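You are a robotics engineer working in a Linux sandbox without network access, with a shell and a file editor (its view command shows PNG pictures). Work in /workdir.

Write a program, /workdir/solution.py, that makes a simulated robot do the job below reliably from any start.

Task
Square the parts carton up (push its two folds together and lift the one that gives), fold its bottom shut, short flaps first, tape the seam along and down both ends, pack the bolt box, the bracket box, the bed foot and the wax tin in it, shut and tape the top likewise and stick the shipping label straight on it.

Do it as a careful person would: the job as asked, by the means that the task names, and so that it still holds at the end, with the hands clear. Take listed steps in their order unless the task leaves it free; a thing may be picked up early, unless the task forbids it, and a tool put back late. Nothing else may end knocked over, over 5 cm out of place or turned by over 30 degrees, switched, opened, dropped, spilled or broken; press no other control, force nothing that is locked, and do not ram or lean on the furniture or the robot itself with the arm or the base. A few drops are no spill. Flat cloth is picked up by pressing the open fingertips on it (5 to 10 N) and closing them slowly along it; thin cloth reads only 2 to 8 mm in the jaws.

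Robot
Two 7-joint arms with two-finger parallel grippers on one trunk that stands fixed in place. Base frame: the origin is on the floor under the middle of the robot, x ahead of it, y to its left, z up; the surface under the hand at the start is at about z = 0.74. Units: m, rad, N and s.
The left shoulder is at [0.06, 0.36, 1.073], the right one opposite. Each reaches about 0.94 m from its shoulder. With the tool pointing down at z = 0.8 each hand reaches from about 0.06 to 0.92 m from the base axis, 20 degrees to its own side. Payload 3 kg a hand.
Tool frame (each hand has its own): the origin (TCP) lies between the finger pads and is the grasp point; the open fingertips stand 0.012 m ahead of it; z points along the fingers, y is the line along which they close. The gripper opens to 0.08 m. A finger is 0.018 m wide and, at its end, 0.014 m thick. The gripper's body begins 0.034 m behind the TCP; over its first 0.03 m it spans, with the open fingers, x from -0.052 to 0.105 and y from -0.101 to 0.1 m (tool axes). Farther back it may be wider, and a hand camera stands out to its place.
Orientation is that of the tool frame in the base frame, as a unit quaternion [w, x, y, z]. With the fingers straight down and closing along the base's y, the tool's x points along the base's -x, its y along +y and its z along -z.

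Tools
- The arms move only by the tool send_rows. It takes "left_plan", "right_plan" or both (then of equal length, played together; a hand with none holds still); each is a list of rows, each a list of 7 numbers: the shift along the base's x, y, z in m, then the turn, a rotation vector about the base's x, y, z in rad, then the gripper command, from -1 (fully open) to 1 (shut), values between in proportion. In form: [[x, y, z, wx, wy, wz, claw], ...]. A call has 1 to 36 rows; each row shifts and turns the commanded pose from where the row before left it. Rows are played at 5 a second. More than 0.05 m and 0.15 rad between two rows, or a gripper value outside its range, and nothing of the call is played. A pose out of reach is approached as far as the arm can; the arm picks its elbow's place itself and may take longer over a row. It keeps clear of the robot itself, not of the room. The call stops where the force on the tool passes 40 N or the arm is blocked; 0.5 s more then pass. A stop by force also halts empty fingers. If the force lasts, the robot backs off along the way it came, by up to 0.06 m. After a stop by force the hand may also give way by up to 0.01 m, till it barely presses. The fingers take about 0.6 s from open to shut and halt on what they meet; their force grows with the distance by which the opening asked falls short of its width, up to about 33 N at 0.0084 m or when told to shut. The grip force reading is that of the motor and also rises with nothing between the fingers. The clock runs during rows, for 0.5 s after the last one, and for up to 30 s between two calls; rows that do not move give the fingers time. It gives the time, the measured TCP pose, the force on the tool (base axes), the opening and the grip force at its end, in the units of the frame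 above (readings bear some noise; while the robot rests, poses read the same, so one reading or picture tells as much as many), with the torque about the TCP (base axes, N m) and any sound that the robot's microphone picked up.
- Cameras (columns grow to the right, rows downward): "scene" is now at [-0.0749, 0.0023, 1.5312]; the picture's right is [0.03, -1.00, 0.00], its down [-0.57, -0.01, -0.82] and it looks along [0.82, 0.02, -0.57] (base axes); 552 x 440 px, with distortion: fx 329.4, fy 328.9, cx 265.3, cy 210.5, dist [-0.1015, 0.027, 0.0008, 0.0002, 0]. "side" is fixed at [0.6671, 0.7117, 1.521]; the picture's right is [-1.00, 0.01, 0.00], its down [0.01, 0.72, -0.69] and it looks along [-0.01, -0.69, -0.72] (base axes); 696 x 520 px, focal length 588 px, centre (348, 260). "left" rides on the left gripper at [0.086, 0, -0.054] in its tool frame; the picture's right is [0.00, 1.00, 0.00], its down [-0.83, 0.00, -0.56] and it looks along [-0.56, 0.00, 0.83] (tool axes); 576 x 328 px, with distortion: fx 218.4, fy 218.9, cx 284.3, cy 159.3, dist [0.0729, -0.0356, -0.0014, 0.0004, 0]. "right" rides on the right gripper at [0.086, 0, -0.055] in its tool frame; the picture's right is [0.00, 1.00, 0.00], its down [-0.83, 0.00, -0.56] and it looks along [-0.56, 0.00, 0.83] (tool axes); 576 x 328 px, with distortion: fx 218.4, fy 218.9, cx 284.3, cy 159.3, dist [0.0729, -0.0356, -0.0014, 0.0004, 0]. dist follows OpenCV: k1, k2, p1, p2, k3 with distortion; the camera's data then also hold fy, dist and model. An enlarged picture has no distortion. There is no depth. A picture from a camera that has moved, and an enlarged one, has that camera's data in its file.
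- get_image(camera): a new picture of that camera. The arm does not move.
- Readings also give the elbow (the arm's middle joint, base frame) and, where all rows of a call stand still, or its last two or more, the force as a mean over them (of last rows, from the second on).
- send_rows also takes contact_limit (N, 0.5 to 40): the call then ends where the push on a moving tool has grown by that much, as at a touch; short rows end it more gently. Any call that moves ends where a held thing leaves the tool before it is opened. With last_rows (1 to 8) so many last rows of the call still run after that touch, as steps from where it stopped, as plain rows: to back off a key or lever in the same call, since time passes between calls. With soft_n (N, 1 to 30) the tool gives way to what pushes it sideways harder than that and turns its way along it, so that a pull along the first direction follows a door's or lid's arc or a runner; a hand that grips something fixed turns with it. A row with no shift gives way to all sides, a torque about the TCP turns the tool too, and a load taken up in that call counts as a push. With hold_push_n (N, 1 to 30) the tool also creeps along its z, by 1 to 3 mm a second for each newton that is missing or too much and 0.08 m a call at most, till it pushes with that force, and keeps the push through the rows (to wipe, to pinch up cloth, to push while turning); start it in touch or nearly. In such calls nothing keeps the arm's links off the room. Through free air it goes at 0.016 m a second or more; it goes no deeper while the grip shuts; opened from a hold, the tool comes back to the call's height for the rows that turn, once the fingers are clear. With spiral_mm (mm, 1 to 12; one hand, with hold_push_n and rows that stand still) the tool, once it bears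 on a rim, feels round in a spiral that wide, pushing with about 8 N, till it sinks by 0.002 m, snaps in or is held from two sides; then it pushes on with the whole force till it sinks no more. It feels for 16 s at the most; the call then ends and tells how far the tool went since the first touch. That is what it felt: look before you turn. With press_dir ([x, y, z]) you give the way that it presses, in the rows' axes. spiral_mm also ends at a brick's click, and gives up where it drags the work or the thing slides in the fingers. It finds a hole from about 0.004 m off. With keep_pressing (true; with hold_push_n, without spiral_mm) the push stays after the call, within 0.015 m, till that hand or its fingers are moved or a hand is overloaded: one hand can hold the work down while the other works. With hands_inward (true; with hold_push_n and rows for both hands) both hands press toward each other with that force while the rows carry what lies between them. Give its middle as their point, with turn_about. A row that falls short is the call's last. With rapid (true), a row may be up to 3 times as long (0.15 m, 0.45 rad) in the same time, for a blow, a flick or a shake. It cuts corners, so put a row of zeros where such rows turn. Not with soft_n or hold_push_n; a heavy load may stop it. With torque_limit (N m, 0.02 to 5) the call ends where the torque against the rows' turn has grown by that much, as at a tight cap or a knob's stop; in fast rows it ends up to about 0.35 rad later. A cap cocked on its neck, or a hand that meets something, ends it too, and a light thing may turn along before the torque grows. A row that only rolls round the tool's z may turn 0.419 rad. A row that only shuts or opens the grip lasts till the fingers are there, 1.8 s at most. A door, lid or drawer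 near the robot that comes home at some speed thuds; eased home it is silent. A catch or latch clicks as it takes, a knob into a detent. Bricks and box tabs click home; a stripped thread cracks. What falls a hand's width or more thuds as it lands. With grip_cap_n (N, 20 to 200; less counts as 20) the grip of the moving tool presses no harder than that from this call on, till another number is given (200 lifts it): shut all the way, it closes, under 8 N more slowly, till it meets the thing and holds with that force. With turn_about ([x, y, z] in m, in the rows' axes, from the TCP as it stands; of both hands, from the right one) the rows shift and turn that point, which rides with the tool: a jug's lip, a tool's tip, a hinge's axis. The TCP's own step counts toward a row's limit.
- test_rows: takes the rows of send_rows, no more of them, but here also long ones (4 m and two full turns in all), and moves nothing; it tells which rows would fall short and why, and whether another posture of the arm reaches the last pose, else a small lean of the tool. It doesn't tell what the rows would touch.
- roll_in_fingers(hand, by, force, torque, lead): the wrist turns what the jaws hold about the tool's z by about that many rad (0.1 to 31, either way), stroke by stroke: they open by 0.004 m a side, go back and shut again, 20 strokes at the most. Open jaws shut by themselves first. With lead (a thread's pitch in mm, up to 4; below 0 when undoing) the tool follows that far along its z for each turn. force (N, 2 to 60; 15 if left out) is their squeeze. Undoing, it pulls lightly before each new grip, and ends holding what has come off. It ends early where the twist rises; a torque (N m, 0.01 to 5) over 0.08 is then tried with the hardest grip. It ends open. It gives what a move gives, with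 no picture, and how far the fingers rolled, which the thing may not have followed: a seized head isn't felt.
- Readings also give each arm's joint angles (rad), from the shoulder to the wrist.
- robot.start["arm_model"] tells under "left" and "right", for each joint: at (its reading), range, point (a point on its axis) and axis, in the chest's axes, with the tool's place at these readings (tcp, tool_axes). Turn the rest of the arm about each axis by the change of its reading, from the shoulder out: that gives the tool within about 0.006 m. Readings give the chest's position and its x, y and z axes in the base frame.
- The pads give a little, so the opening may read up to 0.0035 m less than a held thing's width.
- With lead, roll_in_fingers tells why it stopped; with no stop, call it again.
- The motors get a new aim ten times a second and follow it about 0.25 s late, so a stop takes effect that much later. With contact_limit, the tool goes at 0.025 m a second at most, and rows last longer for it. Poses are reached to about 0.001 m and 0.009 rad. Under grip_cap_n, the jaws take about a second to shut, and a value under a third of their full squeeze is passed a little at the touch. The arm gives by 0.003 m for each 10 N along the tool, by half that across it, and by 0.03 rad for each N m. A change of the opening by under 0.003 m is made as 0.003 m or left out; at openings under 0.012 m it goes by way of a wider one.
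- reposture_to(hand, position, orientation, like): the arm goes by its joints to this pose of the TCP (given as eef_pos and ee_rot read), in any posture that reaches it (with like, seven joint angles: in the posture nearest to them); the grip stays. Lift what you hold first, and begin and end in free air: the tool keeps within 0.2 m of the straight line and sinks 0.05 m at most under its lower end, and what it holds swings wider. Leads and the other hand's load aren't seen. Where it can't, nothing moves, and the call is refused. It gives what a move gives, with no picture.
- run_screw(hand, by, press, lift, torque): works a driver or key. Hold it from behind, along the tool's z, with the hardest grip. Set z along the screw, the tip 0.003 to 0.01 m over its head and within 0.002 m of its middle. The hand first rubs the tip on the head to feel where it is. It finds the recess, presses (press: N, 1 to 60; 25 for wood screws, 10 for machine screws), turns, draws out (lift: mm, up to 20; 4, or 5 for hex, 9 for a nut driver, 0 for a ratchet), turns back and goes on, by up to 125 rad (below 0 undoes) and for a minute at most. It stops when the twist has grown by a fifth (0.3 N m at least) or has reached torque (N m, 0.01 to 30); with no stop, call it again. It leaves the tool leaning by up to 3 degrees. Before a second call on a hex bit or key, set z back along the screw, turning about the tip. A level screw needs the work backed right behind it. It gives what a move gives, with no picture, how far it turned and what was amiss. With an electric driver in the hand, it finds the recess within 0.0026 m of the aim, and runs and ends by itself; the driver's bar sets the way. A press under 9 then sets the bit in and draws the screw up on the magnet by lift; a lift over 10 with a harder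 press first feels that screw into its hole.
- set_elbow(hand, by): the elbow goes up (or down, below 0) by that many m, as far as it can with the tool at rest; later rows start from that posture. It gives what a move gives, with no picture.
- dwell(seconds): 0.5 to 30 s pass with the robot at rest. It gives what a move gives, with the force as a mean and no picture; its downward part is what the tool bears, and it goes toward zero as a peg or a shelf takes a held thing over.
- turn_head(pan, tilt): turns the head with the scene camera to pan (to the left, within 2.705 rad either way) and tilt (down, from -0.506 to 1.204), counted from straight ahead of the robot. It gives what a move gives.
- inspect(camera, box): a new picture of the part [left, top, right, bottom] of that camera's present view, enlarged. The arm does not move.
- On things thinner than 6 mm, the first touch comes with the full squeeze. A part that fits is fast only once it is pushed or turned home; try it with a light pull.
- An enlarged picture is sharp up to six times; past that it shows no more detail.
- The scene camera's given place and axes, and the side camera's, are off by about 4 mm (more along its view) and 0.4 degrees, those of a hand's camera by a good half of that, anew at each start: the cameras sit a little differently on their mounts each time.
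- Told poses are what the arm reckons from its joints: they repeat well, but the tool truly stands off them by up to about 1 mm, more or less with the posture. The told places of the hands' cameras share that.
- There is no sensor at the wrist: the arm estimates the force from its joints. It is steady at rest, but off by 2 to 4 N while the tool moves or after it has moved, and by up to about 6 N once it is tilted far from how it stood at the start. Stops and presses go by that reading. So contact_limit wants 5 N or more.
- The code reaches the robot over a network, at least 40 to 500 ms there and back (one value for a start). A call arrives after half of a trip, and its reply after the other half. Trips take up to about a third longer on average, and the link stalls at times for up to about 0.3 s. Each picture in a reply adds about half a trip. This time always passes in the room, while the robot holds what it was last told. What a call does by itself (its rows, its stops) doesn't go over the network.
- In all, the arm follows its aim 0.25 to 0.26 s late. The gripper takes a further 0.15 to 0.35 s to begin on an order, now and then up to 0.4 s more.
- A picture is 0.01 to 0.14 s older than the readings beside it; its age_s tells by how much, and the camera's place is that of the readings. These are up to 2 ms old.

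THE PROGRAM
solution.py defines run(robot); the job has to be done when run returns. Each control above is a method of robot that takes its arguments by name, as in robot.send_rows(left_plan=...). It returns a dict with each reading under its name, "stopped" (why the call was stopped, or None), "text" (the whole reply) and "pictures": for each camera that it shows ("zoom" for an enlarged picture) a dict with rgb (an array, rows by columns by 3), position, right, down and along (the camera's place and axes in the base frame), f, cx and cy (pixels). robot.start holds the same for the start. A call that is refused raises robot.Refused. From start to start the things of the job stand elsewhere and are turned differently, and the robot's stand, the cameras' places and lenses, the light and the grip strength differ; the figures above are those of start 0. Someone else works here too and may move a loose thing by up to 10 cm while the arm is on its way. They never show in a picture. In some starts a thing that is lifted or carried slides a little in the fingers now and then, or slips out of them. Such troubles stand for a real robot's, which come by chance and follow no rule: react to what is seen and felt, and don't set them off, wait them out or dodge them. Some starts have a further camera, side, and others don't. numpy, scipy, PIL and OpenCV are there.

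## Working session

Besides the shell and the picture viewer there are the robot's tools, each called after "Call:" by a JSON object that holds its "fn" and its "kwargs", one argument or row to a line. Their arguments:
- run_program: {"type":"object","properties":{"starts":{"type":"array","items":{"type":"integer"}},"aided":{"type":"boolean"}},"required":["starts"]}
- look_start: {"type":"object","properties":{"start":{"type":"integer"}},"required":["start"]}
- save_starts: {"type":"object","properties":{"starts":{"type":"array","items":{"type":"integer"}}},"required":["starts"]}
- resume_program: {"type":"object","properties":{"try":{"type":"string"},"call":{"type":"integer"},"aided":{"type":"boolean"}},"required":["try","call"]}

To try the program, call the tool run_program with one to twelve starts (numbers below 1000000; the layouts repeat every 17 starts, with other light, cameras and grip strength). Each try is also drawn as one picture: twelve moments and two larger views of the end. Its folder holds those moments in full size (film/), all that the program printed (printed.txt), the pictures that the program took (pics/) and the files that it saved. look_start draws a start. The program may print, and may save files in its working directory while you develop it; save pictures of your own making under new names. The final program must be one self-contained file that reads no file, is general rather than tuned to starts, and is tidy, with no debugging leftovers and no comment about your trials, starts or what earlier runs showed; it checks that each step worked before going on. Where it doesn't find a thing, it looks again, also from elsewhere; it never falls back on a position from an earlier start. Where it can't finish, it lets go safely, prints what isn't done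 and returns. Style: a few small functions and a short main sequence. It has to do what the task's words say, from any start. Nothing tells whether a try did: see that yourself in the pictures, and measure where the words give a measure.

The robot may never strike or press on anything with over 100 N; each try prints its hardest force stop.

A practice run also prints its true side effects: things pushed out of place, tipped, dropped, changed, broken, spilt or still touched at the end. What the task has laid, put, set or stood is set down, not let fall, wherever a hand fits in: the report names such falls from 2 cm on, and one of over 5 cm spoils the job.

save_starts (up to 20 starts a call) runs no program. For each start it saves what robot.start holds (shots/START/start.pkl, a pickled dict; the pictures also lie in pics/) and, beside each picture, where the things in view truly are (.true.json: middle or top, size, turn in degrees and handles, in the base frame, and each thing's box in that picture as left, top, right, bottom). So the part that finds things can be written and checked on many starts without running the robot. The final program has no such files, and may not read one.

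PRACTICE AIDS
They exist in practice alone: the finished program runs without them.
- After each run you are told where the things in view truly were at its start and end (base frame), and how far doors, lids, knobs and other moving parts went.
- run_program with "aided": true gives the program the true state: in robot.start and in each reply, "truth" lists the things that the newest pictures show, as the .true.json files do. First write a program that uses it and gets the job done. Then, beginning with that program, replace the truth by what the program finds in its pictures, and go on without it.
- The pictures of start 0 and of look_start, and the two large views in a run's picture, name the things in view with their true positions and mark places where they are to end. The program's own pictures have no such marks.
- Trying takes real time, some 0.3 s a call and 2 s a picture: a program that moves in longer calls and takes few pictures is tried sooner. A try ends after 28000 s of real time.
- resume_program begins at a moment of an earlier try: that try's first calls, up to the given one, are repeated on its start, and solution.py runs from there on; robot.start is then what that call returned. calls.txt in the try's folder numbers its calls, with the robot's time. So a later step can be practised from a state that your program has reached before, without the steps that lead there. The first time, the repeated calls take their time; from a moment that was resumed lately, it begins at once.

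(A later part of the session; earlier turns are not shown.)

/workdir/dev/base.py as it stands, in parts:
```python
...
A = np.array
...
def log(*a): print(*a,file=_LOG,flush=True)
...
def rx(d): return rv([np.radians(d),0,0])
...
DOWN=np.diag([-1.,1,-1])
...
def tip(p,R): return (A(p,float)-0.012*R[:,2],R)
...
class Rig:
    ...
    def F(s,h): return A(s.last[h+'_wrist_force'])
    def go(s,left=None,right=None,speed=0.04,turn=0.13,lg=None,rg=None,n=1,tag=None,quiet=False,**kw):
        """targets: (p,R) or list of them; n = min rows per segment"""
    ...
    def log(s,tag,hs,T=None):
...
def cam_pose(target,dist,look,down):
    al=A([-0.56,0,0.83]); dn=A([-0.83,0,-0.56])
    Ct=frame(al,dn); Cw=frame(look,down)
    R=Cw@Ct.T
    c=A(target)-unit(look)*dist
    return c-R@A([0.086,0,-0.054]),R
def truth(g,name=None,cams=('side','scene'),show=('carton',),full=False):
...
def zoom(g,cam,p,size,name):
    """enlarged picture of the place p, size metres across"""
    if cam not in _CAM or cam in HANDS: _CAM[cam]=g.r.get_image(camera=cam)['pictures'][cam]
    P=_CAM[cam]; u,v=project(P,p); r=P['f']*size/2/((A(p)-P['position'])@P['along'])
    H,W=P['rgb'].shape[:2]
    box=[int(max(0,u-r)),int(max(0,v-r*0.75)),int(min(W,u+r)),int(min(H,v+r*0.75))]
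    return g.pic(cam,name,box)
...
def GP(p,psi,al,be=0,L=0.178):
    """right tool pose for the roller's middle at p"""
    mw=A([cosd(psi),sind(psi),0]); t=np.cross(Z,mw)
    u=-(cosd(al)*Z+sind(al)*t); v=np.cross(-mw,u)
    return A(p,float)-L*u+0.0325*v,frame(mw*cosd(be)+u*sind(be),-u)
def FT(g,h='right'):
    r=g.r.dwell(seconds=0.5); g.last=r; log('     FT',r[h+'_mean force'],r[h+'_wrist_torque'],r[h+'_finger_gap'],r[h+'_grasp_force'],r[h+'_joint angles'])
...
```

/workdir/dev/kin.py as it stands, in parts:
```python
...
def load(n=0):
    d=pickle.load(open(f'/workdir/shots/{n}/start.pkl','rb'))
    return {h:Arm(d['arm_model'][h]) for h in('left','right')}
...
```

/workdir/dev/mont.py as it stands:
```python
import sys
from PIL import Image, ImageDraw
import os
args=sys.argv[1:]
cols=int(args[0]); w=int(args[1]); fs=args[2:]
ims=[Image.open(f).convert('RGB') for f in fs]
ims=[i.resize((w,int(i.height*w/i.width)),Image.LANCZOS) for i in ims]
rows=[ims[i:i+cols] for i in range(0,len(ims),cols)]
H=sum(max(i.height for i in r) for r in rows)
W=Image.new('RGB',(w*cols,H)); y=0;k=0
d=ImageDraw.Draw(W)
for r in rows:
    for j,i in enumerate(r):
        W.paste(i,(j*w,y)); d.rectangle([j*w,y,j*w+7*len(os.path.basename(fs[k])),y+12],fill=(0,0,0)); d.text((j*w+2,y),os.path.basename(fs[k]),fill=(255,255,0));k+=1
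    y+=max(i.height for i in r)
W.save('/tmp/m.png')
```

```bash
cd /workdir; python3 dev/mont.py 2 700 runs/020_start14/b.png runs/020_start14/d.png; cat runs/019_start14/log.txt | cut -c1-250; cat runs/020_start14/printed.txt | head -30; python3 - <<'E'
import json
t=json.load(open('shots/14/pics/000_scene.true.json'))
for x in (t if isinstance(t,list) else t['things']): print(x)
E
```

```text
[t=187.9]  l:[0.6013 0.04   0.9457] F=[ 1.9 -2.3  4.2] g=0.0614 ERR 0.004 r:[ 0.7321 -0.2949  0.7683] F=[ 0.  -1.  -0.2] g=0.08  
[t=190.3]  l:[0.6012 0.0397 0.9441] F=[ 0.2 -1.8  2.6] g=0.0374 r:[ 0.7317 -0.2949  0.7684] F=[-0.2 -0.6 -0.2] g=0.0221  
[t=192.4]  l:[0.6011 0.0395 0.9308] F=[-0.4 -2.9  8.6] g=0.0354 ERR 0.005 r:[ 0.7318 -0.2951  0.8287] F=[ 0.5  0.9 -4.4] g=0.0221  
   T  :[0.659, -0.036, 0.866] y0.0 t90 bB=90 bW=93 fB=90 fT=1 lB=91 lT=-0 lW=87 rB=95 red tape gun:[0.764, -0.272, 0.828] y10.0 t2
[t=199.8]  r:[0.8129 0.0398 1.131 ] F=[ 0.1 -1.9 -3.3] g=0.0221  
     FT [0.19, -1.43, -3.12] [-0.15, 0.04, 0.05] 0.0221 21.0 [0.293, 0.883, 0.035, 0.911, 1.285, 1.154, 1.309]
     {'name': 'red tape gun', 'centre': [0.835, 0.038, 1.097], 'size': [0.307, 0.125, 0.058], 'yaw': -8.0, 'tilt': 89, 'foot_top_z': [0.935, 1.258], 'handles': [[0.805, 0.04, 1.187]]}
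   T a 
[t=204.3]  r:[0.813  0.0389 1.0496] F=[-0.5 -1.5 -1.8] g=0.0221  
     FT [-0.44, -1.37, -2.43] [-0.23, 0.1, 0.02] 0.0221 20.7 [0.281, 0.944, 0.068, 0.981, 1.311, 1.107, 1.18]
[t=207.3]  r:[0.7972 0.0398 1.0486] F=[ 0.2 -1.9 -3.2] g=0.0221  
     FT [0.3, -2.41, -2.51] [0.01, 0.21, 0.11] 0.0221 21.0 [0.278, 0.867, 0.08, 1.108, 1.332, 1.084, 1.127]
[t=209.8]  r:[0.7931 0.0394 1.049 ] F=[ 3.1 -2.4 -2.3] g=0.0221  
     FT [3.09, -2.3, -2.14] [0.01, -0.27, -0.04] 0.0221 20.9 [0.276, 0.843, 0.086, 1.148, 1.342, 1.068, 1.094]
[t=212.2]  r:[0.7886 0.039  1.0492] F=[ 4.1 -2.8 -2.3] g=0.0222  
     FT [3.86, -2.89, -2.23] [-0.09, -0.61, -0.04] 0.0222 20.7 [0.276, 0.822, 0.089, 1.183, 1.347, 1.059, 1.075]
   T b :[0.659, -0.036, 0.866] y0.0 t90 bB=90 bW=93 fB=90 fT=1 lB=91 lT=-0 lW=87 rB=95 red tape gun:[0.812, 0.037, 1.016] y-9.0 t88
[t=217.2]  r:[0.7889 0.0392 1.0966] F=[ 3.1 -2.1 -2.6] g=0.0222  
     FT [3.13, -2.15, -2.59] [-0.09, -0.5, -0.11] 0.0222 21.1 [0.278, 0.778, 0.084, 1.152, 1.314, 1.082, 1.162]
[t=221.0]  r:[0.7986 0.0398 1.1055] F=[ 1.1 -2.1  8. ] g=0.0221 ERR 0.006  
     FT [0.79, -2.2, 8.13] [-0.26, 0.22, 0.07] 0.0221 20.8 [0.269, 0.887, 0.07, 0.955, 1.26, 1.208, 1.489]
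[t=224.2]  r:[0.7682 0.0398 1.1052] F=[ 1.1 -0.8  7.6] g=0.0221 ERR 0.006  
     FT [1.14, -1.08, 7.55] [-0.01, 0.2, -0.01] 0.0221 21.2 [0.293, 0.742, 0.044, 1.187, 1.323, 1.18, 1.398]
   T c :[0.659, -0.036, 0.866] y0.0 t90 bB=90 bW=93 fB=90 fT=1 lB=91 lT=-0 lW=87 rB=95 red tape gun:[0.782, 0.038, 1.067] y-168.0 t89
{'name': 'parts carton', 'centre': [0.715, 0.095, 0.742], 'size': [0.22, 0.101, 0.004], 'yaw': -90.0, 'tilt': 0, 'foot_top_z': [0.74, 0.743]}
{'name': 'bolt box', 'centre': [0.91, 0.174, 0.756], 'size': [0.085, 0.048, 0.032], 'yaw': -165.0, 'tilt': 0, 'foot_top_z': [0.74, 0.772], 'box': [230, 193, 244, 212]}
{'name': 'parts carton inside', 'top': [0.67, 0.095, 0.818], 'size': [0.208, 0.138], 'yaw': -90.0}
{'name': 'bracket box', 'centre': [0.879, -0.418, 0.757], 'size': [0.075, 0.052, 0.034], 'yaw': 89.0, 'tilt': 0, 'foot_top_z': [0.74, 0.774], 'box': [367, 203, 388, 218]}
{'name': 'bed foot', 'centre': [0.792, 0.47, 0.758], 'size': [0.052, 0.052, 0.036], 'yaw': 39.0, 'tilt': 0, 'foot_top_z': [0.74, 0.776], 'box': [154, 211, 168, 225]}
{'name': 'wax tin', 'centre': [0.799, -0.483, 0.752], 'size': [0.053, 0.053, 0.025], 'yaw': 31.0, 'tilt': 0, 'foot_top_z': [0.74, 0.765], 'box': [390, 217, 405, 230]}
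{'name': 'shipping label', 'centre': [0.856, 0.33, 0.815], 'size': [0.07, 0.105, 0.0], 'yaw': -90.0, 'tilt': 0, 'foot_top_z': [0.814, 0.816], 'box': [185, 193, 206, 207]}
{'name': 'parts carton right bottom flap', 'centre': [0.63, -0.09, 0.744], 'handles': [[0.6, -0.066, 0.744]], 'moves': 'turns', 'axis': [0.0, 1.0, -0.03], 'pivot': [0.668, -0.09, 0.744], 'now': -0.0, 'shut_open': [90.0, 0.0]}
{'name': 'parts carton back bottom flap', 'centre': [0.626, -0.055, 0.751], 'handles': [[0.596, -0.091, 0.751]], 'moves': 'turns', 'axis': [0.0, -1.0, 0.0], 'pivot': [0.664, -0.055, 0.751], 'now': 0.0, 'shut_open': [90.0, 0.0], 'box': [261, 245, 323, 264]}
{'name': 'parts carton right wall', 'centre': [0.715, -0.09, 0.744], 'moves': 'turns', 'axis': [-1.0, 0.0, 0.0], 'pivot': [0.715, -0.015, 0.743], 'now': 2.0, 'shut_open': [90.0, 0.0]}
{'name': 'parts carton back wall', 'centre': [0.715, -0.055, 0.751], 'moves': 'turns', 'axis': [-1.0, 0.0, 0.0], 'pivot': [0.715, -0.165, 0.749], 'now': 178.0, 'shut_open': [90.0, 0.0], 'box': [261, 226, 322, 247]}
{'name': 'parts carton left bottom flap', 'centre': [0.63, 0.13, 0.748], 'handles': [[0.6, 0.106, 0.749]], 'moves': 'turns', 'axis': [0.0, -1.0, 0.03], 'pivot': [0.668, 0.13, 0.748], 'now': 0.0, 'shut_open': [90.0, 0.0], 'box': [218, 245, 261, 261]}
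{'name': 'red tape gun', 'centre': [0.764, -0.271, 0.769], 'size': [0.307, 0.125, 0.058], 'yaw': 10.0, 'tilt': 0, 'foot_top_z': [0.74, 0.798], 'handles': [[0.675, -0.304, 0.769]], 'box': [327, 210, 370, 257]}
{'name': 'parts carton front bottom flap', 'centre': [0.626, 0.095, 0.742], 'handles': [[0.596, 0.131, 0.742]], 'moves': 'turns', 'axis': [0.0, 1.0, 0.0], 'pivot': [0.664, 0.095, 0.742], 'now': 0.0, 'shut_open': [90.0, 0.0], 'box': [218, 247, 280, 264]}
{'name': 'parts carton left wall', 'centre': [0.715, 0.13, 0.748], 'moves': 'turns', 'axis': [-1.0, 0.0, 0.0], 'pivot': [0.715, 0.055, 0.749], 'now': 2.0, 'shut_open': [90.0, 0.0], 'box': [221, 227, 263, 245]}
{'name': 'parts carton back top flap', 'centre': [0.804, -0.055, 0.751], 'handles': [[0.834, -0.055, 0.751]], 'moves': 'turns', 'axis': [0.0, 1.0, 0.0], 'pivot': [0.766, -0.055, 0.751], 'now': 0.0, 'shut_open': [90.0, 0.0], 'box': [263, 214, 319, 228]}
```

View /tmp/m.png

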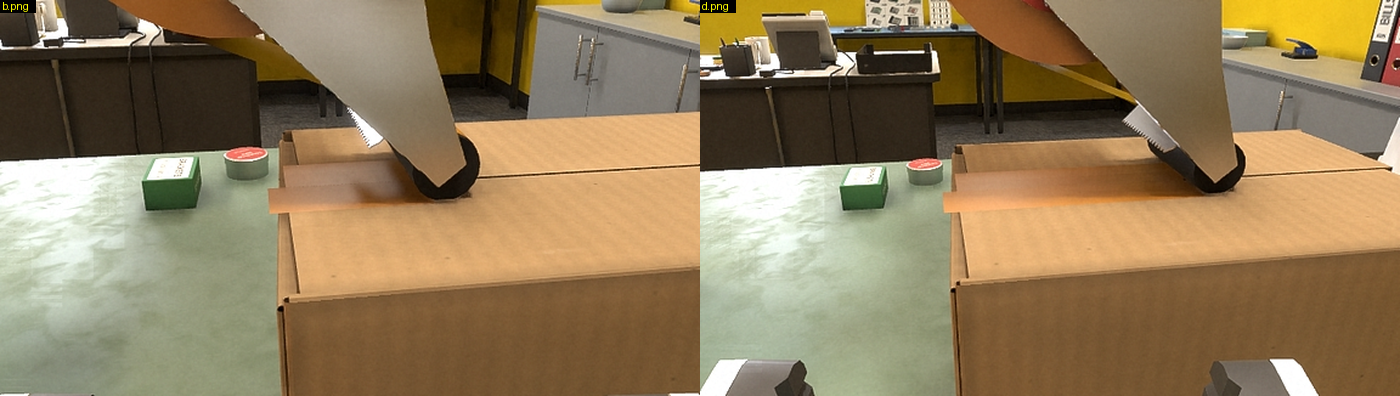

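```bash
cd /workdir; cat > dev/e12.py <<'E'
def run(robot):
    g=Rig(robot); B=19
    g.cmd['right']=GP([0.66,0.04,0.925],90,-5,B)
    g.go(left=cam_pose([0.777,0.04,0.895],0.22,[-0.45,-1,-0.3],[0,0,-1]))
    zoom(g,'left',[0.777,0.04,0.895],0.2,'a')
    g.go(right=GP([0.60,0.04,0.925],90,-5,B),speed=0.006)
    RL=rx(-30)@DOWN
    g.go(left=[([0.75,0.2,1.0],RL),tip([0.72,0.085,0.95],RL)],lg=1)
    g.go(left=tip([0.72,0.085,0.916],RL),speed=0.01)
    def view(n,p): 
        FT(g); zoom(g,'side',p,0.22,n); zoom(g,'scene',p,0.25,n+'s'); truth(g,None,cams=('side',),show=('carton','gun','tape'))
    g.go(right=GP([0.553,0.04,0.925],90,-5,B),speed=0.006); FT(g)
    g.go(right=[GP([0.54,0.04,0.929],90,-5,B),GP([0.50,0.04,0.929],90,-5,B)],speed=0.006); view('b',[0.54,0.04,0.92])
    g.go(right=[GP([0.505,0.04,0.905],90,25,B),GP([0.52,0.04,0.875],90,50,B)],speed=0.006); view('c',[0.54,0.04,0.9])
    g.go(right=[GP([0.542,0.04,0.868],90,55,B)],speed=0.006); view('d',[0.54,0.04,0.9])
E
cat dev/base.py dev/e12.py > solution.py
```

```text
(no output)
```

Call:
{"fn": "resume_program", "kwargs": {
  "try": "020_start14",
  "call": 152,
  "aided": true
}}

```text
start 14: the program ran to its end; ended at 278 s after 25 calls; force stops 0; side effects: pk gun is still touched; picture: runs/021_start14/film.png
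truly, at the start (base frame, m): parts carton middle [0.715, 0.095, 0.742], turned -90.0 degrees; bolt box middle [0.91, 0.174, 0.756], turned -165.0 degrees; parts carton inside top [0.67, 0.095, 0.818], turned -90.0 degrees; bracket box middle [0.879, -0.418, 0.757], turned 89.0 degrees; bed foot middle [0.792, 0.47, 0.758], turned 39.0 degrees; wax tin middle [0.799, -0.483, 0.752], turned 31.0 degrees; shipping label middle [0.856, 0.33, 0.815], turned -90.0 degrees; parts carton right bottom flap middle [0.63, -0.09, 0.744], turned to -0.0 degrees (shut 90.0, open 0.0); parts carton back bottom flap middle [0.626, -0.055, 0.751], turned to 0.0 degrees (shut 90.0, open 0.0); parts carton right wall middle [0.715, -0.09, 0.744], turned to 2.0 degrees (shut 90.0, open 0.0); parts carton back wall middle [0.715, -0.055, 0.751], turned to 178.0 degrees (shut 90.0, open 0.0); parts carton left bottom flap middle [0.63, 0.13, 0.748], turned to 0.0 degrees (shut 90.0, open 0.0); red tape gun middle [0.764, -0.271, 0.769], turned 10.0 degrees; parts carton front bottom flap middle [0.626, 0.095, 0.742], turned to 0.0 degrees (shut 90.0, open 0.0); parts carton left wall middle [0.715, 0.13, 0.748], turned to 2.0 degrees (shut 90.0, open 0.0); parts carton back top flap middle [0.804, -0.055, 0.751], turned to 0.0 degrees (shut 90.0, open 0.0)
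truly, at the end (base frame, m): parts carton middle [0.666, -0.072, 0.866], turned 0.0 degrees; bolt box middle [0.91, 0.174, 0.756], turned -165.0 degrees; parts carton inside top [0.667, 0.005, 0.911], turned 0.0 degrees; bracket box middle [0.879, -0.418, 0.757], turned 89.0 degrees; bed foot middle [0.792, 0.47, 0.758], turned 39.0 degrees; wax tin middle [0.799, -0.483, 0.752], turned 31.0 degrees; shipping label middle [0.856, 0.33, 0.815], turned -90.0 degrees; parts carton back bottom flap middle [0.673, 0.043, 0.917], turned to 90.3 degrees (shut 90.0, open 0.0); red tape gun middle [0.458, 0.037, 0.988], turned -4.0 degrees; parts carton back wall middle [0.674, 0.082, 0.866], turned to 92.6 degrees (shut 90.0, open 0.0); parts carton right bottom flap middle [0.744, 0.006, 0.91], turned to 95.3 degrees (shut 90.0, open 0.0); parts carton right wall middle [0.782, 0.004, 0.866], turned to 87.4 degrees (shut 90.0, open 0.0); parts carton front bottom flap middle [0.666, -0.034, 0.917], turned to 90.2 degrees (shut 90.0, open 0.0); parts carton left bottom flap middle [0.596, 0.004, 0.913], turned to 91.0 degrees (shut 90.0, open 0.0); parts carton back top flap middle [0.674, 0.082, 0.778], turned to 0.2 degrees (shut 90.0, open 0.0); parts carton right top flap middle [0.782, 0.004, 0.782], turned to -0.0 degrees (shut 90.0, open 0.0)
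truly, parts that move: parts carton right bottom flap turns from 90 (shut) to 0 (open) degrees: -0 at the start, -0 to 95.4 on the way, 95.3 at the end; parts carton back bottom flap turns from 90 (shut) to 0 (open) degrees: 0 at the start, 0 to 90.5 on the way, 90.3 at the end; parts carton right wall turns from 90 (shut) to 0 (open) degrees: 2 at the start, 2 to 87.4 on the way, 87.4 at the end; parts carton back wall turns from 90 (shut) to 0 (open) degrees: 178 at the start, 92.6 to 178 on the way, 92.6 at the end; parts carton left bottom flap turns from 90 (shut) to 0 (open) degrees: 0 at the start, 0 to 91.3 on the way, 91 at the end; parts carton front bottom flap turns from 90 (shut) to 0 (open) degrees: 0 at the start, 0 to 90.3 on the way, 90.2 at the end; parts carton left wall turns from 90 (shut) to 0 (open) degrees: 2 at the start, 2 to 87.4 on the way, 87.4 at the end; parts carton back top flap turns from 90 (shut) to 0 (open) degrees: 0 at the start, -3.9 to 1.3 on the way, 0.2 at the end
```

```bash
cd /workdir; dev/lg 220; d=$(ls -d runs/*/|tail -1); python3 dev/mont.py 4 400 $d/a.png $d/b.png $d/c.png $d/d.png $d/a.png $d/bs.png $d/cs.png $d/ds.png
```

```text
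05:28:58
[t=243.2] l:[0.7888 0.1822 0.9164] F=[0.1 -3.4 -1.8] g=0.08 ERR 0.055 RERR 0.229 left hand out of reach, approached as far as the arm can: row 1 (row 1: the arm is stretched; short by 0.004 m and 0.017 rad)
[t=247.2] r:[0.6491 0.0394 1.1051] F=[0.7 -1.9 6.6] g=0.0221 ERR 0.006 
[t=248.9] l:[0.7824 0.1844 0.9244] F=[0. -4.6 0.1] g=0.0 ERR 0.118 RERR 1.676 left hand out of reach, approached as far as the arm can: row 2 (row 2: the arm is stretched; short by 0.003 m and 0.052 rad)
[t=252.4] l:[0.724 0.0972 0.9292] F=[14. 2.6 -0.7] g=0.0 ERR 0.008 RERR 0.036 
[t=254.8] r:[0.6016 0.0403 1.1012] F=[1.8 -1.2 4.8] g=0.0232 
 FT [1.69, -1.46, 4.97] [-0.03, 0.15, -0.07] 0.0232 20.9 [0.314, 0.243, 0.127, 1.936, 1.484, 1.04, 1.148]
[t=259.1] r:[0.5486 0.0401 1.1037] F=[0.8 -1.6 -2.2] g=0.0221 
 FT [0.71, -1.51, -2.08] [0.0, -0.02, -0.01] 0.0221 20.8 [0.33, 0.106, 0.154, 2.107, 1.543, 1.009, 1.101]
 T :[0.634, -0.059, 0.866] y-7.0 t90 bB=90 bT=-3 bW=93 fB=90 lB=91 rB=95 rT=-0 rW=87 red tape gun:[0.563, 0.037, 1.064] y-145.0 t87
[t=270.2] r:[0.4064 0.0393 1.0141] F=[-0.5 -1.3 -1.2] g=0.0221 
 FT [-0.74, -1.13, -1.25] [-0.14, 0.35, 0.11] 0.0221 21.0 [0.428, -0.096, 0.293, 2.599, 2.344, 0.876, -0.433]
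 T :[0.64, -0.062, 0.866] y-5.0 t90 bB=90 bT=-2 bW=93 fB=90 lB=91 rB=95 rT=-0 rW=87 red tape gun:[0.447, 0.036, 1.003] y-5.0 t87
[t=274.8] r:[0.4177 0.0401 0.9964] F=[0.3 -2.2 -1.8] g=0.0221 
 FT [0.34, -2.19, -1.96] [-0.15, 0.26, 0.07] 0.0221 21.5 [0.41, -0.019, 0.284, 2.58, 2.372, 0.932, -0.586]
 T :[0.666, -0.072, 0.866] y0.0 t90 bB=90 bT=0 bW=93 fB=90 lB=91 rB=95 rT=-0 rW=87 red tape gun:[0.458, 0.037, 0.988] y-4.0 t88
```

View /tmp/m.png

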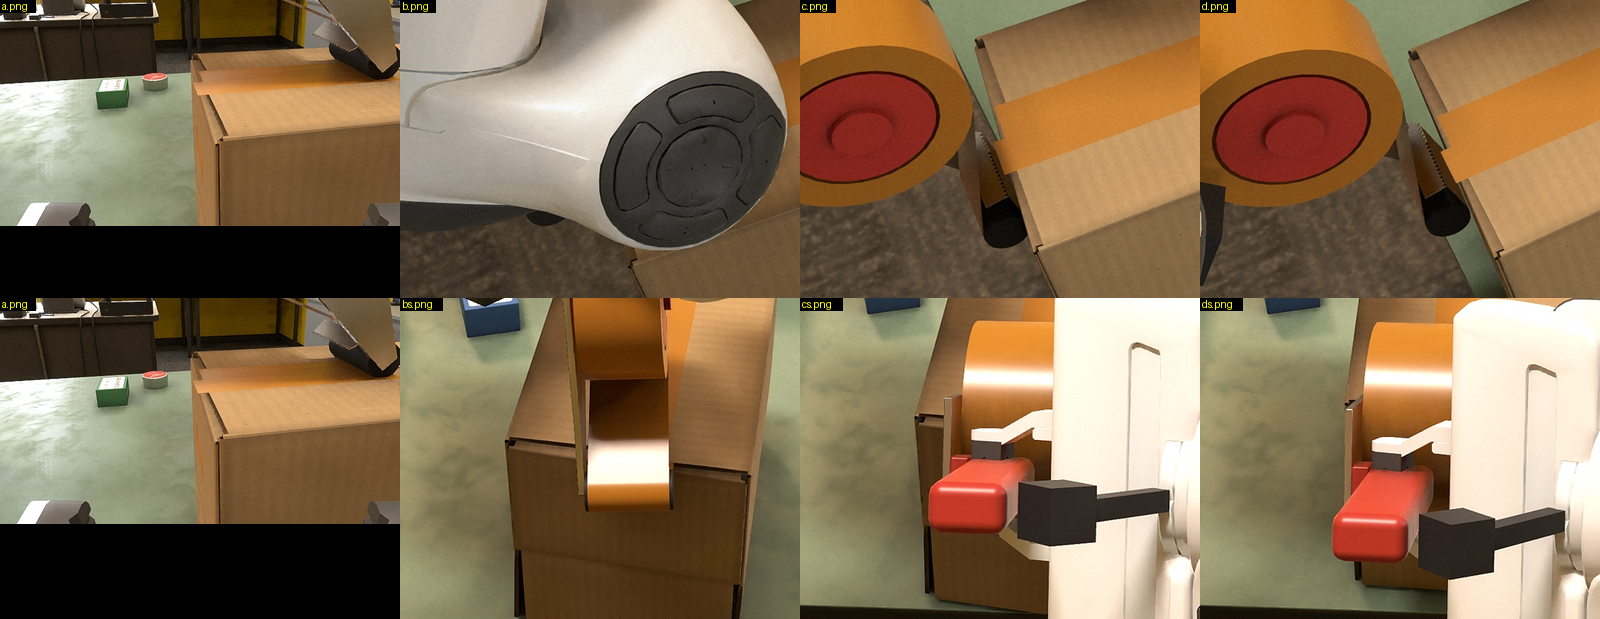

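```bash
cd /workdir; cat > dev/e12.py <<'E'
def run(robot):
    g=Rig(robot); B=19
    g.cmd['right']=GP([0.66,0.04,0.925],90,-5,B)
    RL=rx(-45)@DOWN
    g.go(left=[([0.70,0.25,0.97],None),([0.58,0.2,1.0],RL),tip([0.575,0.102,0.95],RL)],lg=1)
    g.go(left=tip([0.575,0.102,0.922],RL),speed=0.01)
    def view(n,p=[0.535,0.04,0.905]): 
        FT(g); zoom(g,'left',p,0.2,n); truth(g,None,cams=('side',),show=('carton','gun','tape'))
    g.go(right=GP([0.553,0.04,0.925],90,-5,B),speed=0.008); view('a')
    g.go(right=[GP([0.54,0.04,0.930],90,-5,B),GP([0.52,0.04,0.930],90,0,B)],speed=0.006); view('b')
    g.go(right=[GP([0.495,0.04,0.930],90,10,B)],speed=0.006); view('c')
    g.go(right=[GP([0.495,0.04,0.930],90,50,B),GP([0.51,0.04,0.89],90,55,B)],speed=0.006); view('d')
    g.go(right=[GP([0.53,0.04,0.868],90,60,B),GP([0.543,0.04,0.868],90,60,B)],speed=0.006); view('e')
    g.go(right=[GP([0.545,0.04,0.905],90,60,B),GP([0.545,0.04,0.86],90,60,B)],speed=0.006); view('f')
E
cat dev/base.py dev/e12.py > solution.py
```

```text
(no output)
```

Call:
{"fn": "resume_program", "kwargs": {
  "try": "020_start14",
  "call": 152,
  "aided": true
}}

```text
start 14: the program ran to its end; ended at 289 s after 32 calls; force stops 0; side effects: pk carton back bottom is still touched; pk gun is still touched; picture: runs/022_start14/film.png
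truly, at the start (base frame, m): parts carton middle [0.715, 0.095, 0.742], turned -90.0 degrees; bolt box middle [0.91, 0.174, 0.756], turned -165.0 degrees; parts carton inside top [0.67, 0.095, 0.818], turned -90.0 degrees; bracket box middle [0.879, -0.418, 0.757], turned 89.0 degrees; bed foot middle [0.792, 0.47, 0.758], turned 39.0 degrees; wax tin middle [0.799, -0.483, 0.752], turned 31.0 degrees; shipping label middle [0.856, 0.33, 0.815], turned -90.0 degrees; parts carton right bottom flap middle [0.63, -0.09, 0.744], turned to -0.0 degrees (shut 90.0, open 0.0); parts carton back bottom flap middle [0.626, -0.055, 0.751], turned to 0.0 degrees (shut 90.0, open 0.0); parts carton right wall middle [0.715, -0.09, 0.744], turned to 2.0 degrees (shut 90.0, open 0.0); parts carton back wall middle [0.715, -0.055, 0.751], turned to 178.0 degrees (shut 90.0, open 0.0); parts carton left bottom flap middle [0.63, 0.13, 0.748], turned to 0.0 degrees (shut 90.0, open 0.0); red tape gun middle [0.764, -0.271, 0.769], turned 10.0 degrees; parts carton front bottom flap middle [0.626, 0.095, 0.742], turned to 0.0 degrees (shut 90.0, open 0.0); parts carton left wall middle [0.715, 0.13, 0.748], turned to 2.0 degrees (shut 90.0, open 0.0); parts carton back top flap middle [0.804, -0.055, 0.751], turned to 0.0 degrees (shut 90.0, open 0.0)
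truly, at the end (base frame, m): parts carton middle [0.665, -0.033, 0.866], turned 1.0 degrees; bolt box middle [0.91, 0.174, 0.756], turned -165.0 degrees; parts carton inside top [0.663, 0.043, 0.911], turned 1.0 degrees; bracket box middle [0.879, -0.418, 0.757], turned 89.0 degrees; bed foot middle [0.792, 0.47, 0.758], turned 39.0 degrees; wax tin middle [0.799, -0.483, 0.752], turned 31.0 degrees; shipping label middle [0.856, 0.33, 0.815], turned -90.0 degrees; red tape gun middle [0.448, 0.038, 0.973], turned -2.0 degrees; parts carton left bottom flap middle [0.593, 0.04, 0.912], turned to 91.1 degrees (shut 90.0, open 0.0); parts carton back bottom flap middle [0.669, 0.082, 0.917], turned to 90.3 degrees (shut 90.0, open 0.0); parts carton left wall middle [0.554, 0.041, 0.866], turned to 87.4 degrees (shut 90.0, open 0.0); parts carton back wall middle [0.668, 0.12, 0.866], turned to 92.6 degrees (shut 90.0, open 0.0); parts carton front bottom flap middle [0.664, 0.005, 0.917], turned to 90.1 degrees (shut 90.0, open 0.0); parts carton left top flap middle [0.554, 0.041, 0.781], turned to -0.0 degrees (shut 90.0, open 0.0); parts carton right bottom flap middle [0.74, 0.047, 0.91], turned to 95.4 degrees (shut 90.0, open 0.0); parts carton back top flap middle [0.668, 0.12, 0.778], turned to 1.0 degrees (shut 90.0, open 0.0)
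truly, parts that move: parts carton right bottom flap turns from 90 (shut) to 0 (open) degrees: -0 at the start, -0 to 95.4 on the way, 95.4 at the end; parts carton back bottom flap turns from 90 (shut) to 0 (open) degrees: 0 at the start, 0 to 90.5 on the way, 90.3 at the end; parts carton right wall turns from 90 (shut) to 0 (open) degrees: 2 at the start, 2 to 87.4 on the way, 87.4 at the end; parts carton back wall turns from 90 (shut) to 0 (open) degrees: 178 at the start, 92.6 to 178 on the way, 92.6 at the end; parts carton left bottom flap turns from 90 (shut) to 0 (open) degrees: 0 at the start, 0 to 91.3 on the way, 91.1 at the end; parts carton front bottom flap turns from 90 (shut) to 0 (open) degrees: 0 at the start, 0 to 90.4 on the way, 90.1 at the end; parts carton left wall turns from 90 (shut) to 0 (open) degrees: 2 at the start, 2 to 87.4 on the way, 87.4 at the end; parts carton back top flap turns from 90 (shut) to 0 (open) degrees: 0 at the start, 0 to 1.3 on the way, 1 at the end
```

```bash
cd /workdir; dev/lg 180; d=$(ls -d runs/*/|tail -1); python3 dev/mont.py 3 500 $d/{a,b,c,d,e,f}.png
```

```text
05:34:03
[t=246.8] l:[0.5744 0.1094 0.958] F=[-0.7 -1.9 -2.2] g=0.0 
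[t=248.2] l:[0.5739 0.1101 0.935] F=[-3.6 -0.9 12.9] g=0.0 ERR 0.005 
[t=251.9] r:[0.602 0.0403 1.105] F=[1.9 -1.5 6.] g=0.0221 ERR 0.006 
 FT [1.88, -1.6, 5.93] [0.08, 0.34, 0.08] 0.0221 21.3 [0.314, 0.239, 0.127, 1.932, 1.482, 1.038, 1.15]
 T :[0.659, -0.036, 0.866] y0.0 t90 bB=90 bT=1 bW=93 fB=90 lB=91 lT=-0 lW=87 rB=95 red tape gun:[0.616, 0.039, 1.066] y-166.0 t89
[t=257.6] r:[0.5536 0.04 1.1088] F=[0.7 -2.4 -3.1] g=0.0221 
 FT [0.07, -2.47, -2.69] [-0.02, 0.1, -0.11] 0.0221 21.0 [0.333, 0.101, 0.155, 2.101, 1.555, 0.983, 1.021]
 T :[0.659, -0.036, 0.866] y0.0 t90 bB=90 bT=1 bW=93 fB=90 lB=91 lT=-0 lW=87 rB=95 red tape gun:[0.571, 0.038, 1.072] y-89.0 t89
[t=263.5] r:[0.4978 0.0395 1.1115] F=[0.6 -2. -3.2] g=0.0221 
 FT [0.65, -2.23, -3.06] [0.01, 0.25, 0.02] 0.0221 21.0 [0.367, -0.059, 0.194, 2.285, 1.684, 0.895, 0.796]
 T :[0.659, -0.036, 0.866] y0.0 t90 bB=90 bT=1 bW=93 fB=90 lB=91 lT=-0 lW=87 rB=95 red tape gun:[0.521, 0.038, 1.078] y-8.0 t89
[t=273.3] r:[0.384 0.0403 1.019] F=[0. -1.8 -1.5] g=0.0221 
 FT [0.1, -1.76, -1.25] [-0.37, 0.35, 0.15] 0.0221 21.1 [0.414, -0.154, 0.353, 2.655, 2.426, 0.887, -0.536]
 T :[0.659, -0.036, 0.866] y0.0 t90 bB=90 bT=1 bW=93 fB=90 lB=91 lT=-0 lW=87 rB=95 red tape gun:[0.424, 0.038, 1.012] y-2.0 t89
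[t=279.0] r:[0.4045 0.0396 0.986] F=[-2.9 -2.6 -1.5] g=0.0221 
 FT [-2.54, -2.52, -1.59] [-0.26, 0.64, 0.38] 0.0221 21.1 [0.377, -0.012, 0.332, 2.618, 2.435, 0.976, -0.716]
 T :[0.664, -0.034, 0.866] y1.0 t90 bB=90 bT=1 bW=93 fB=90 lB=91 lT=-0 lW=87 rB=95 red tape gun:[0.445, 0.038, 0.981] y-2.0 t89
[t=285.8] r:[0.4068 0.0401 0.9784] F=[-4.4 -0.4 -1.6] g=0.0226 
 FT [-3.4, -0.57, -2.12] [-0.28, 0.68, 0.18] 0.0226 21.3 [0.374, 0.017, 0.328, 2.609, 2.433, 0.988, -0.737]
 T :[0.665, -0.033, 0.866] y1.0 t90 bB=90 bT=1 bW=93 fB=90 lB=91 lT=-0 lW=87 rB=95 red tape gun:[0.448, 0.038, 0.973] y-2.0 t90
```

View /tmp/m.png

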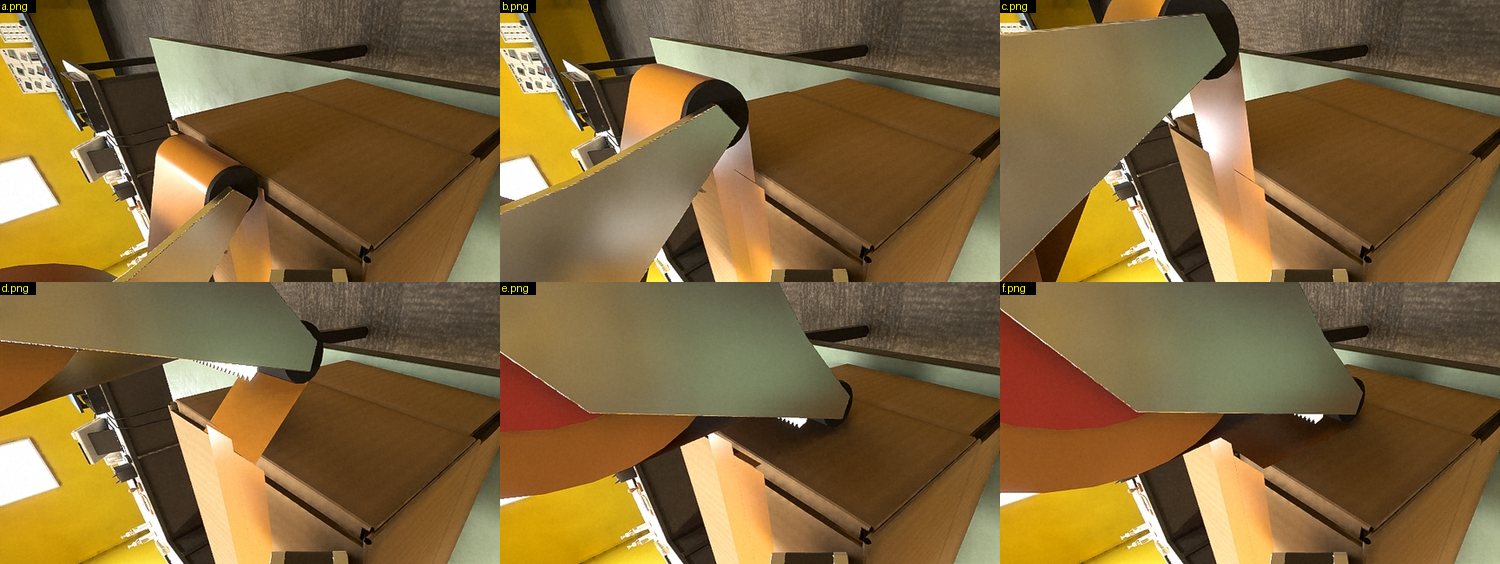

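```bash
cd /workdir; d=$(ls -d runs/*/|tail -1); python3 - <<E
import cv2,numpy as np
o=[]
for n in 'ef':
    i=cv2.imread('$d'+n+'.png'); H,W=i.shape[:2]
    i=i[int(H*.3):int(H*.95),int(W*.3):int(W*.85)]
    i=(255*(i/255.)**0.5).astype(np.uint8)
    i=cv2.rotate(cv2.resize(i,None,fx=2,fy=2,interpolation=cv2.INTER_CUBIC),cv2.ROTATE_90_CLOCKWISE); o.append(i)
cv2.imwrite('/tmp/m.png',np.hstack(o)); print(o[0].shape)
E
```

```text
(634, 424, 3)
```

View /tmp/m.png

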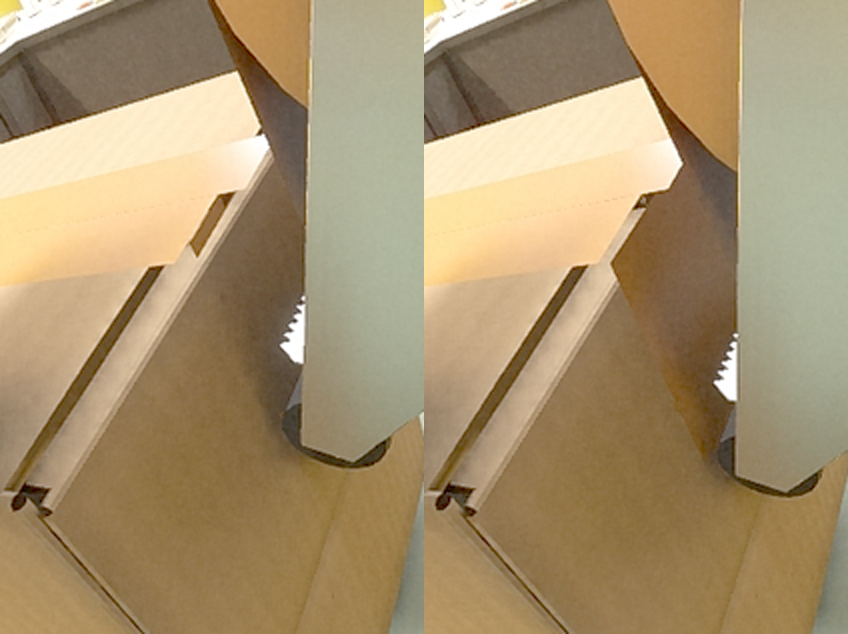

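```bash
cd /workdir; cat > dev/e12.py <<'E'
def run(robot):
    g=Rig(robot); B=19
    g.cmd['right']=GP([0.545,0.04,0.86],90,60,B)
    RL=rx(-45)@DOWN
    g.go(left=(g.cmd['left'][0]+[0,0,-0.009],None),speed=0.01)
    def view(n,p=[0.54,0.04,0.885]): 
        FT(g); P=zoom(g,'left',p,0.17,n); cv2.imwrite(n+'.png',cv2.rotate((255*(P['rgb'][:,:,::-1]/255.)**0.6).astype(np.uint8),cv2.ROTATE_90_CLOCKWISE))
    for n,a,x in (('a',45,0.545),('b',35,0.544),('c',25,0.541)):
        r=g.go(right=GP([x,0.04,0.86],90,a,B),turn=0.05); view(n)
        if n=='c': log(r['text'])
    g.go(right=GP([0.52,0.04,0.86],90,25,B),speed=0.006); view('d')
    g.go(right=GP([0.50,0.04,0.88],90,45,B),speed=0.006); view('e')
    truth(g,None,cams=('side',),show=('carton','gun','tape'))
E
cat dev/base.py dev/e12.py > solution.py; tail -1 runs/022_start14/calls.txt
```

```text
184 288.6 s get_image
```

Call:
{"fn": "resume_program", "kwargs": {
  "try": "022_start14",
  "call": 184,
  "aided": true
}}

```text
start 14: the program ran to its end; ended at 314 s after 22 calls; force stops 0; side effects: pk carton back bottom is still touched; pk gun is still touched; picture: runs/023_start14/film.png
truly, at the start (base frame, m): parts carton middle [0.715, 0.095, 0.742], turned -90.0 degrees; bolt box middle [0.91, 0.174, 0.756], turned -165.0 degrees; parts carton inside top [0.67, 0.095, 0.818], turned -90.0 degrees; bracket box middle [0.879, -0.418, 0.757], turned 89.0 degrees; bed foot middle [0.792, 0.47, 0.758], turned 39.0 degrees; wax tin middle [0.799, -0.483, 0.752], turned 31.0 degrees; shipping label middle [0.856, 0.33, 0.815], turned -90.0 degrees; parts carton right bottom flap middle [0.63, -0.09, 0.744], turned to -0.0 degrees (shut 90.0, open 0.0); parts carton back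 bottom flap middle [0.626, -0.055, 0.751], turned to 0.0 degrees (shut 90.0, open 0.0); parts carton right wall middle [0.715, -0.09, 0.744], turned to 2.0 degrees (shut 90.0, open 0.0); parts carton back wall middle [0.715, -0.055, 0.751], turned to 178.0 degrees (shut 90.0, open 0.0); parts carton left bottom flap middle [0.63, 0.13, 0.748], turned to 0.0 degrees (shut 90.0, open 0.0); red tape gun middle [0.764, -0.271, 0.769], turned 10.0 degrees; parts carton front bottom flap middle [0.626, 0.095, 0.742], turned to 0.0 degrees (shut 90.0, open 0.0); parts carton left wall middle [0.715, 0.13, 0.748], turned to 2.0 degrees (shut 90.0, open 0.0); parts carton back top flap middle [0.804, -0.055, 0.751], turned to 0.0 degrees (shut 90.0, open 0.0)
truly, at the end (base frame, m): parts carton middle [0.666, -0.033, 0.867], turned 1.0 degrees; bolt box middle [0.91, 0.174, 0.756], turned -165.0 degrees; parts carton inside top [0.664, 0.044, 0.911], turned 1.0 degrees; bracket box middle [0.879, -0.418, 0.757], turned 89.0 degrees; bed foot middle [0.792, 0.47, 0.758], turned 39.0 degrees; wax tin middle [0.799, -0.483, 0.752], turned 31.0 degrees; shipping label middle [0.856, 0.33, 0.815], turned -90.0 degrees; red tape gun middle [0.436, 0.038, 1.014], turned -2.0 degrees; parts carton left bottom flap middle [0.593, 0.04, 0.912], turned to 91.1 degrees (shut 90.0, open 0.0); parts carton left wall middle [0.555, 0.041, 0.866], turned to 87.5 degrees (shut 90.0, open 0.0); parts carton back bottom flap middle [0.669, 0.082, 0.917], turned to 90.4 degrees (shut 90.0, open 0.0); parts carton back wall middle [0.668, 0.121, 0.866], turned to 92.5 degrees (shut 90.0, open 0.0); parts carton front bottom flap middle [0.665, 0.005, 0.917], turned to 90.1 degrees (shut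 90.0, open 0.0); parts carton left top flap middle [0.555, 0.041, 0.781], turned to -0.0 degrees (shut 90.0, open 0.0); parts carton right bottom flap middle [0.741, 0.047, 0.91], turned to 95.3 degrees (shut 90.0, open 0.0); parts carton back top flap middle [0.668, 0.12, 0.778], turned to 1.0 degrees (shut 90.0, open 0.0)
truly, parts that move: parts carton right bottom flap turns from 90 (shut) to 0 (open) degrees: -0 at the start, -0 to 95.4 on the way, 95.3 at the end; parts carton back bottom flap turns from 90 (shut) to 0 (open) degrees: 0 at the start, 0 to 90.5 on the way, 90.4 at the end; parts carton right wall turns from 90 (shut) to 0 (open) degrees: 2 at the start, 2 to 87.4 on the way, 87.4 at the end; parts carton back wall turns from 90 (shut) to 0 (open) degrees: 178 at the start, 92.5 to 178 on the way, 92.5 at the end; parts carton left bottom flap turns from 90 (shut) to 0 (open) degrees: 0 at the start, 0 to 91.3 on the way, 91.1 at the end; parts carton front bottom flap turns from 90 (shut) to 0 (open) degrees: 0 at the start, 0 to 90.4 on the way, 90.1 at the end; parts carton left wall turns from 90 (shut) to 0 (open) degrees: 2 at the start, 2 to 87.5 on the way, 87.5 at the end; parts carton back top flap turns from 90 (shut) to 0 (open) degrees: 0 at the start, 0 to 1.3 on the way, 1 at the end
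```

```bash
cd /workdir; dev/lg 180 | grep -v -E "^(left|chest|head)"; d=$(ls -d runs/*/|tail -1); python3 dev/mont.py 5 300 $d/{a,b,c,d,e}.png
```

```text
05:41:08
[t=289.9] l:[0.5756 0.11 0.9331] F=[-6.8 -1.1 29.6] g=0.0 ERR 0.007 
[t=291.9] r:[0.4417 0.0394 1.0096] F=[-2.4 -2. -3.8] g=0.0226 
 FT [-2.66, -1.94, -3.42] [-0.11, 0.61, -0.04] 0.0226 21.1 [0.351, -0.007, 0.309, 2.506, 2.232, 0.88, -0.307]
[t=296.0] r:[0.4667 0.0402 1.0274] F=[-7.3 -2.5 1.2] g=0.0229 ERR 0.003 
 FT [-7.79, -2.26, 1.52] [-0.13, 0.76, -0.06] 0.0229 20.8 [0.333, 0.009, 0.291, 2.426, 2.07, 0.853, -0.003]
[t=300.2] r:[0.4916 0.0418 1.0417] F=[-10.1 -1.4 9.5] g=0.0238 ERR 0.008 
 FT [-9.86, -1.42, 8.99] [-0.02, 0.7, 0.01] 0.0238 21.1 [0.316, 0.044, 0.276, 2.342, 1.92, 0.857, 0.281]
t: 300.2
right_eef_pos: [0.4916, 0.0418, 1.0417]
right_ee_rot: [-0.28, 0.47, 0.651, 0.526]
right_wrist_force: [-10.1, -1.4, 9.5]
right_wrist_torque: [-0.01, 0.69, 0.0]
right_finger_gap: 0.0238
right_grasp_force: 20.5
right_joint angles: [0.314, 0.044, 0.276, 2.342, 1.92, 0.857, 0.281]
right_elbow: [0.1409, -0.3101, 1.3849]
right joints allow a turn about the tool's z of: [1.745, -3.84]
stops so far: 1, the hardest at 40 N
[t=304.5] r:[0.4741 0.0398 1.036] F=[-1.4 -2.3 -2.6] g=0.0224 
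 FT [-1.09, -2.18, -2.03] [-0.19, 0.21, -0.11] 0.0224 21.1 [0.325, 0.009, 0.284, 2.391, 1.951, 0.85, 0.257]
[t=310.5] r:[0.398 0.0395 1.03] F=[1.3 -1.2 -2.2] g=0.0222 
 FT [1.02, -1.48, -2.4] [-0.17, 0.14, 0.15] 0.0222 20.7 [0.382, -0.155, 0.354, 2.608, 2.293, 0.848, -0.264]
 T :[0.666, -0.033, 0.867] y1.0 t90 bB=90 bT=1 bW=92 fB=90 lB=91 lT=-0 lW=88 rB=95 red tape gun:[0.436, 0.038, 1.014] y-2.0 t89
```

View /tmp/m.png

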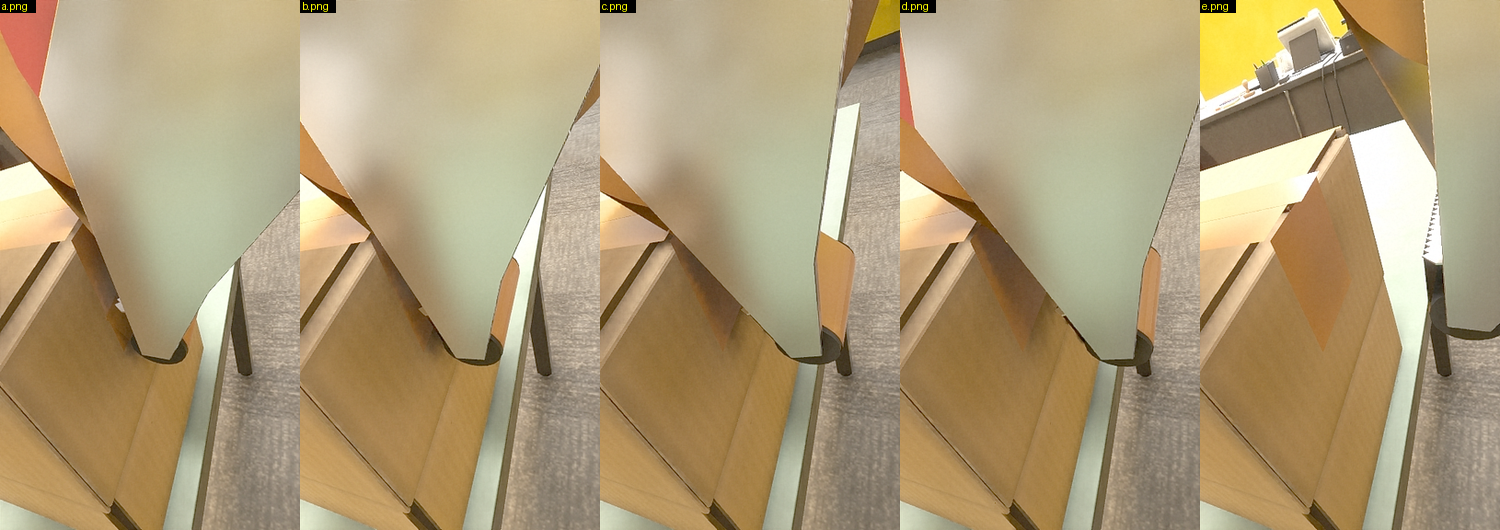

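```bash
cd /workdir; cat > dev/e12.py <<'E'
def run(robot):
    g=Rig(robot); B=19
    g.cmd['right']=GP([0.50,0.04,0.88],90,45,B)
    g.go(right=[GP([0.50,0.04,0.96],90,45,B),GP([0.64,-0.005,0.96],90,60,B)],quiet=True)
    def mean(): 
        g.last=robot.dwell(seconds=0.5); return A(g.last['right_mean force'])
    for n,a,f in (('a',88,3.2),('b',65,3.5),('c',45,3.5),('d',20,3.5),('e',0,3.5),('f',0,6)):
        g.go(right=[GP([0.64,-0.005,0.95],90,a,B)],quiet=True)
        g.go(right=[GP([0.64,-0.005,0.94],90,a,B)],speed=0.004,quiet=True); f0=mean(); z=0.94
        while z>0.90:
            z-=0.002; g.go(right=GP([0.64,-0.005,z],90,a,B),quiet=True); F=g.F('right')-f0
            if F[2]>f: break
        log(n,a,round(z,4),(mean()-f0).round(1),g.last['right_finger_gap'])
        g.go(right=GP([0.61,-0.005,z],90,a,B),speed=0.006,quiet=True); log('   ',(mean()-f0).round(1))
        g.go(right=GP([0.60,-0.005,0.96],90,a,B),quiet=True)
        P=zoom(g,'left',[0.62,0.0,0.925],0.15,n); cv2.imwrite(n+'.png',cv2.rotate(P['rgb'][:,:,::-1],cv2.ROTATE_90_CLOCKWISE))
E
cat dev/base.py dev/e12.py > solution.py; tail -1 runs/023_start14/calls.txt
```

```text
206 313.3 s get_image
```

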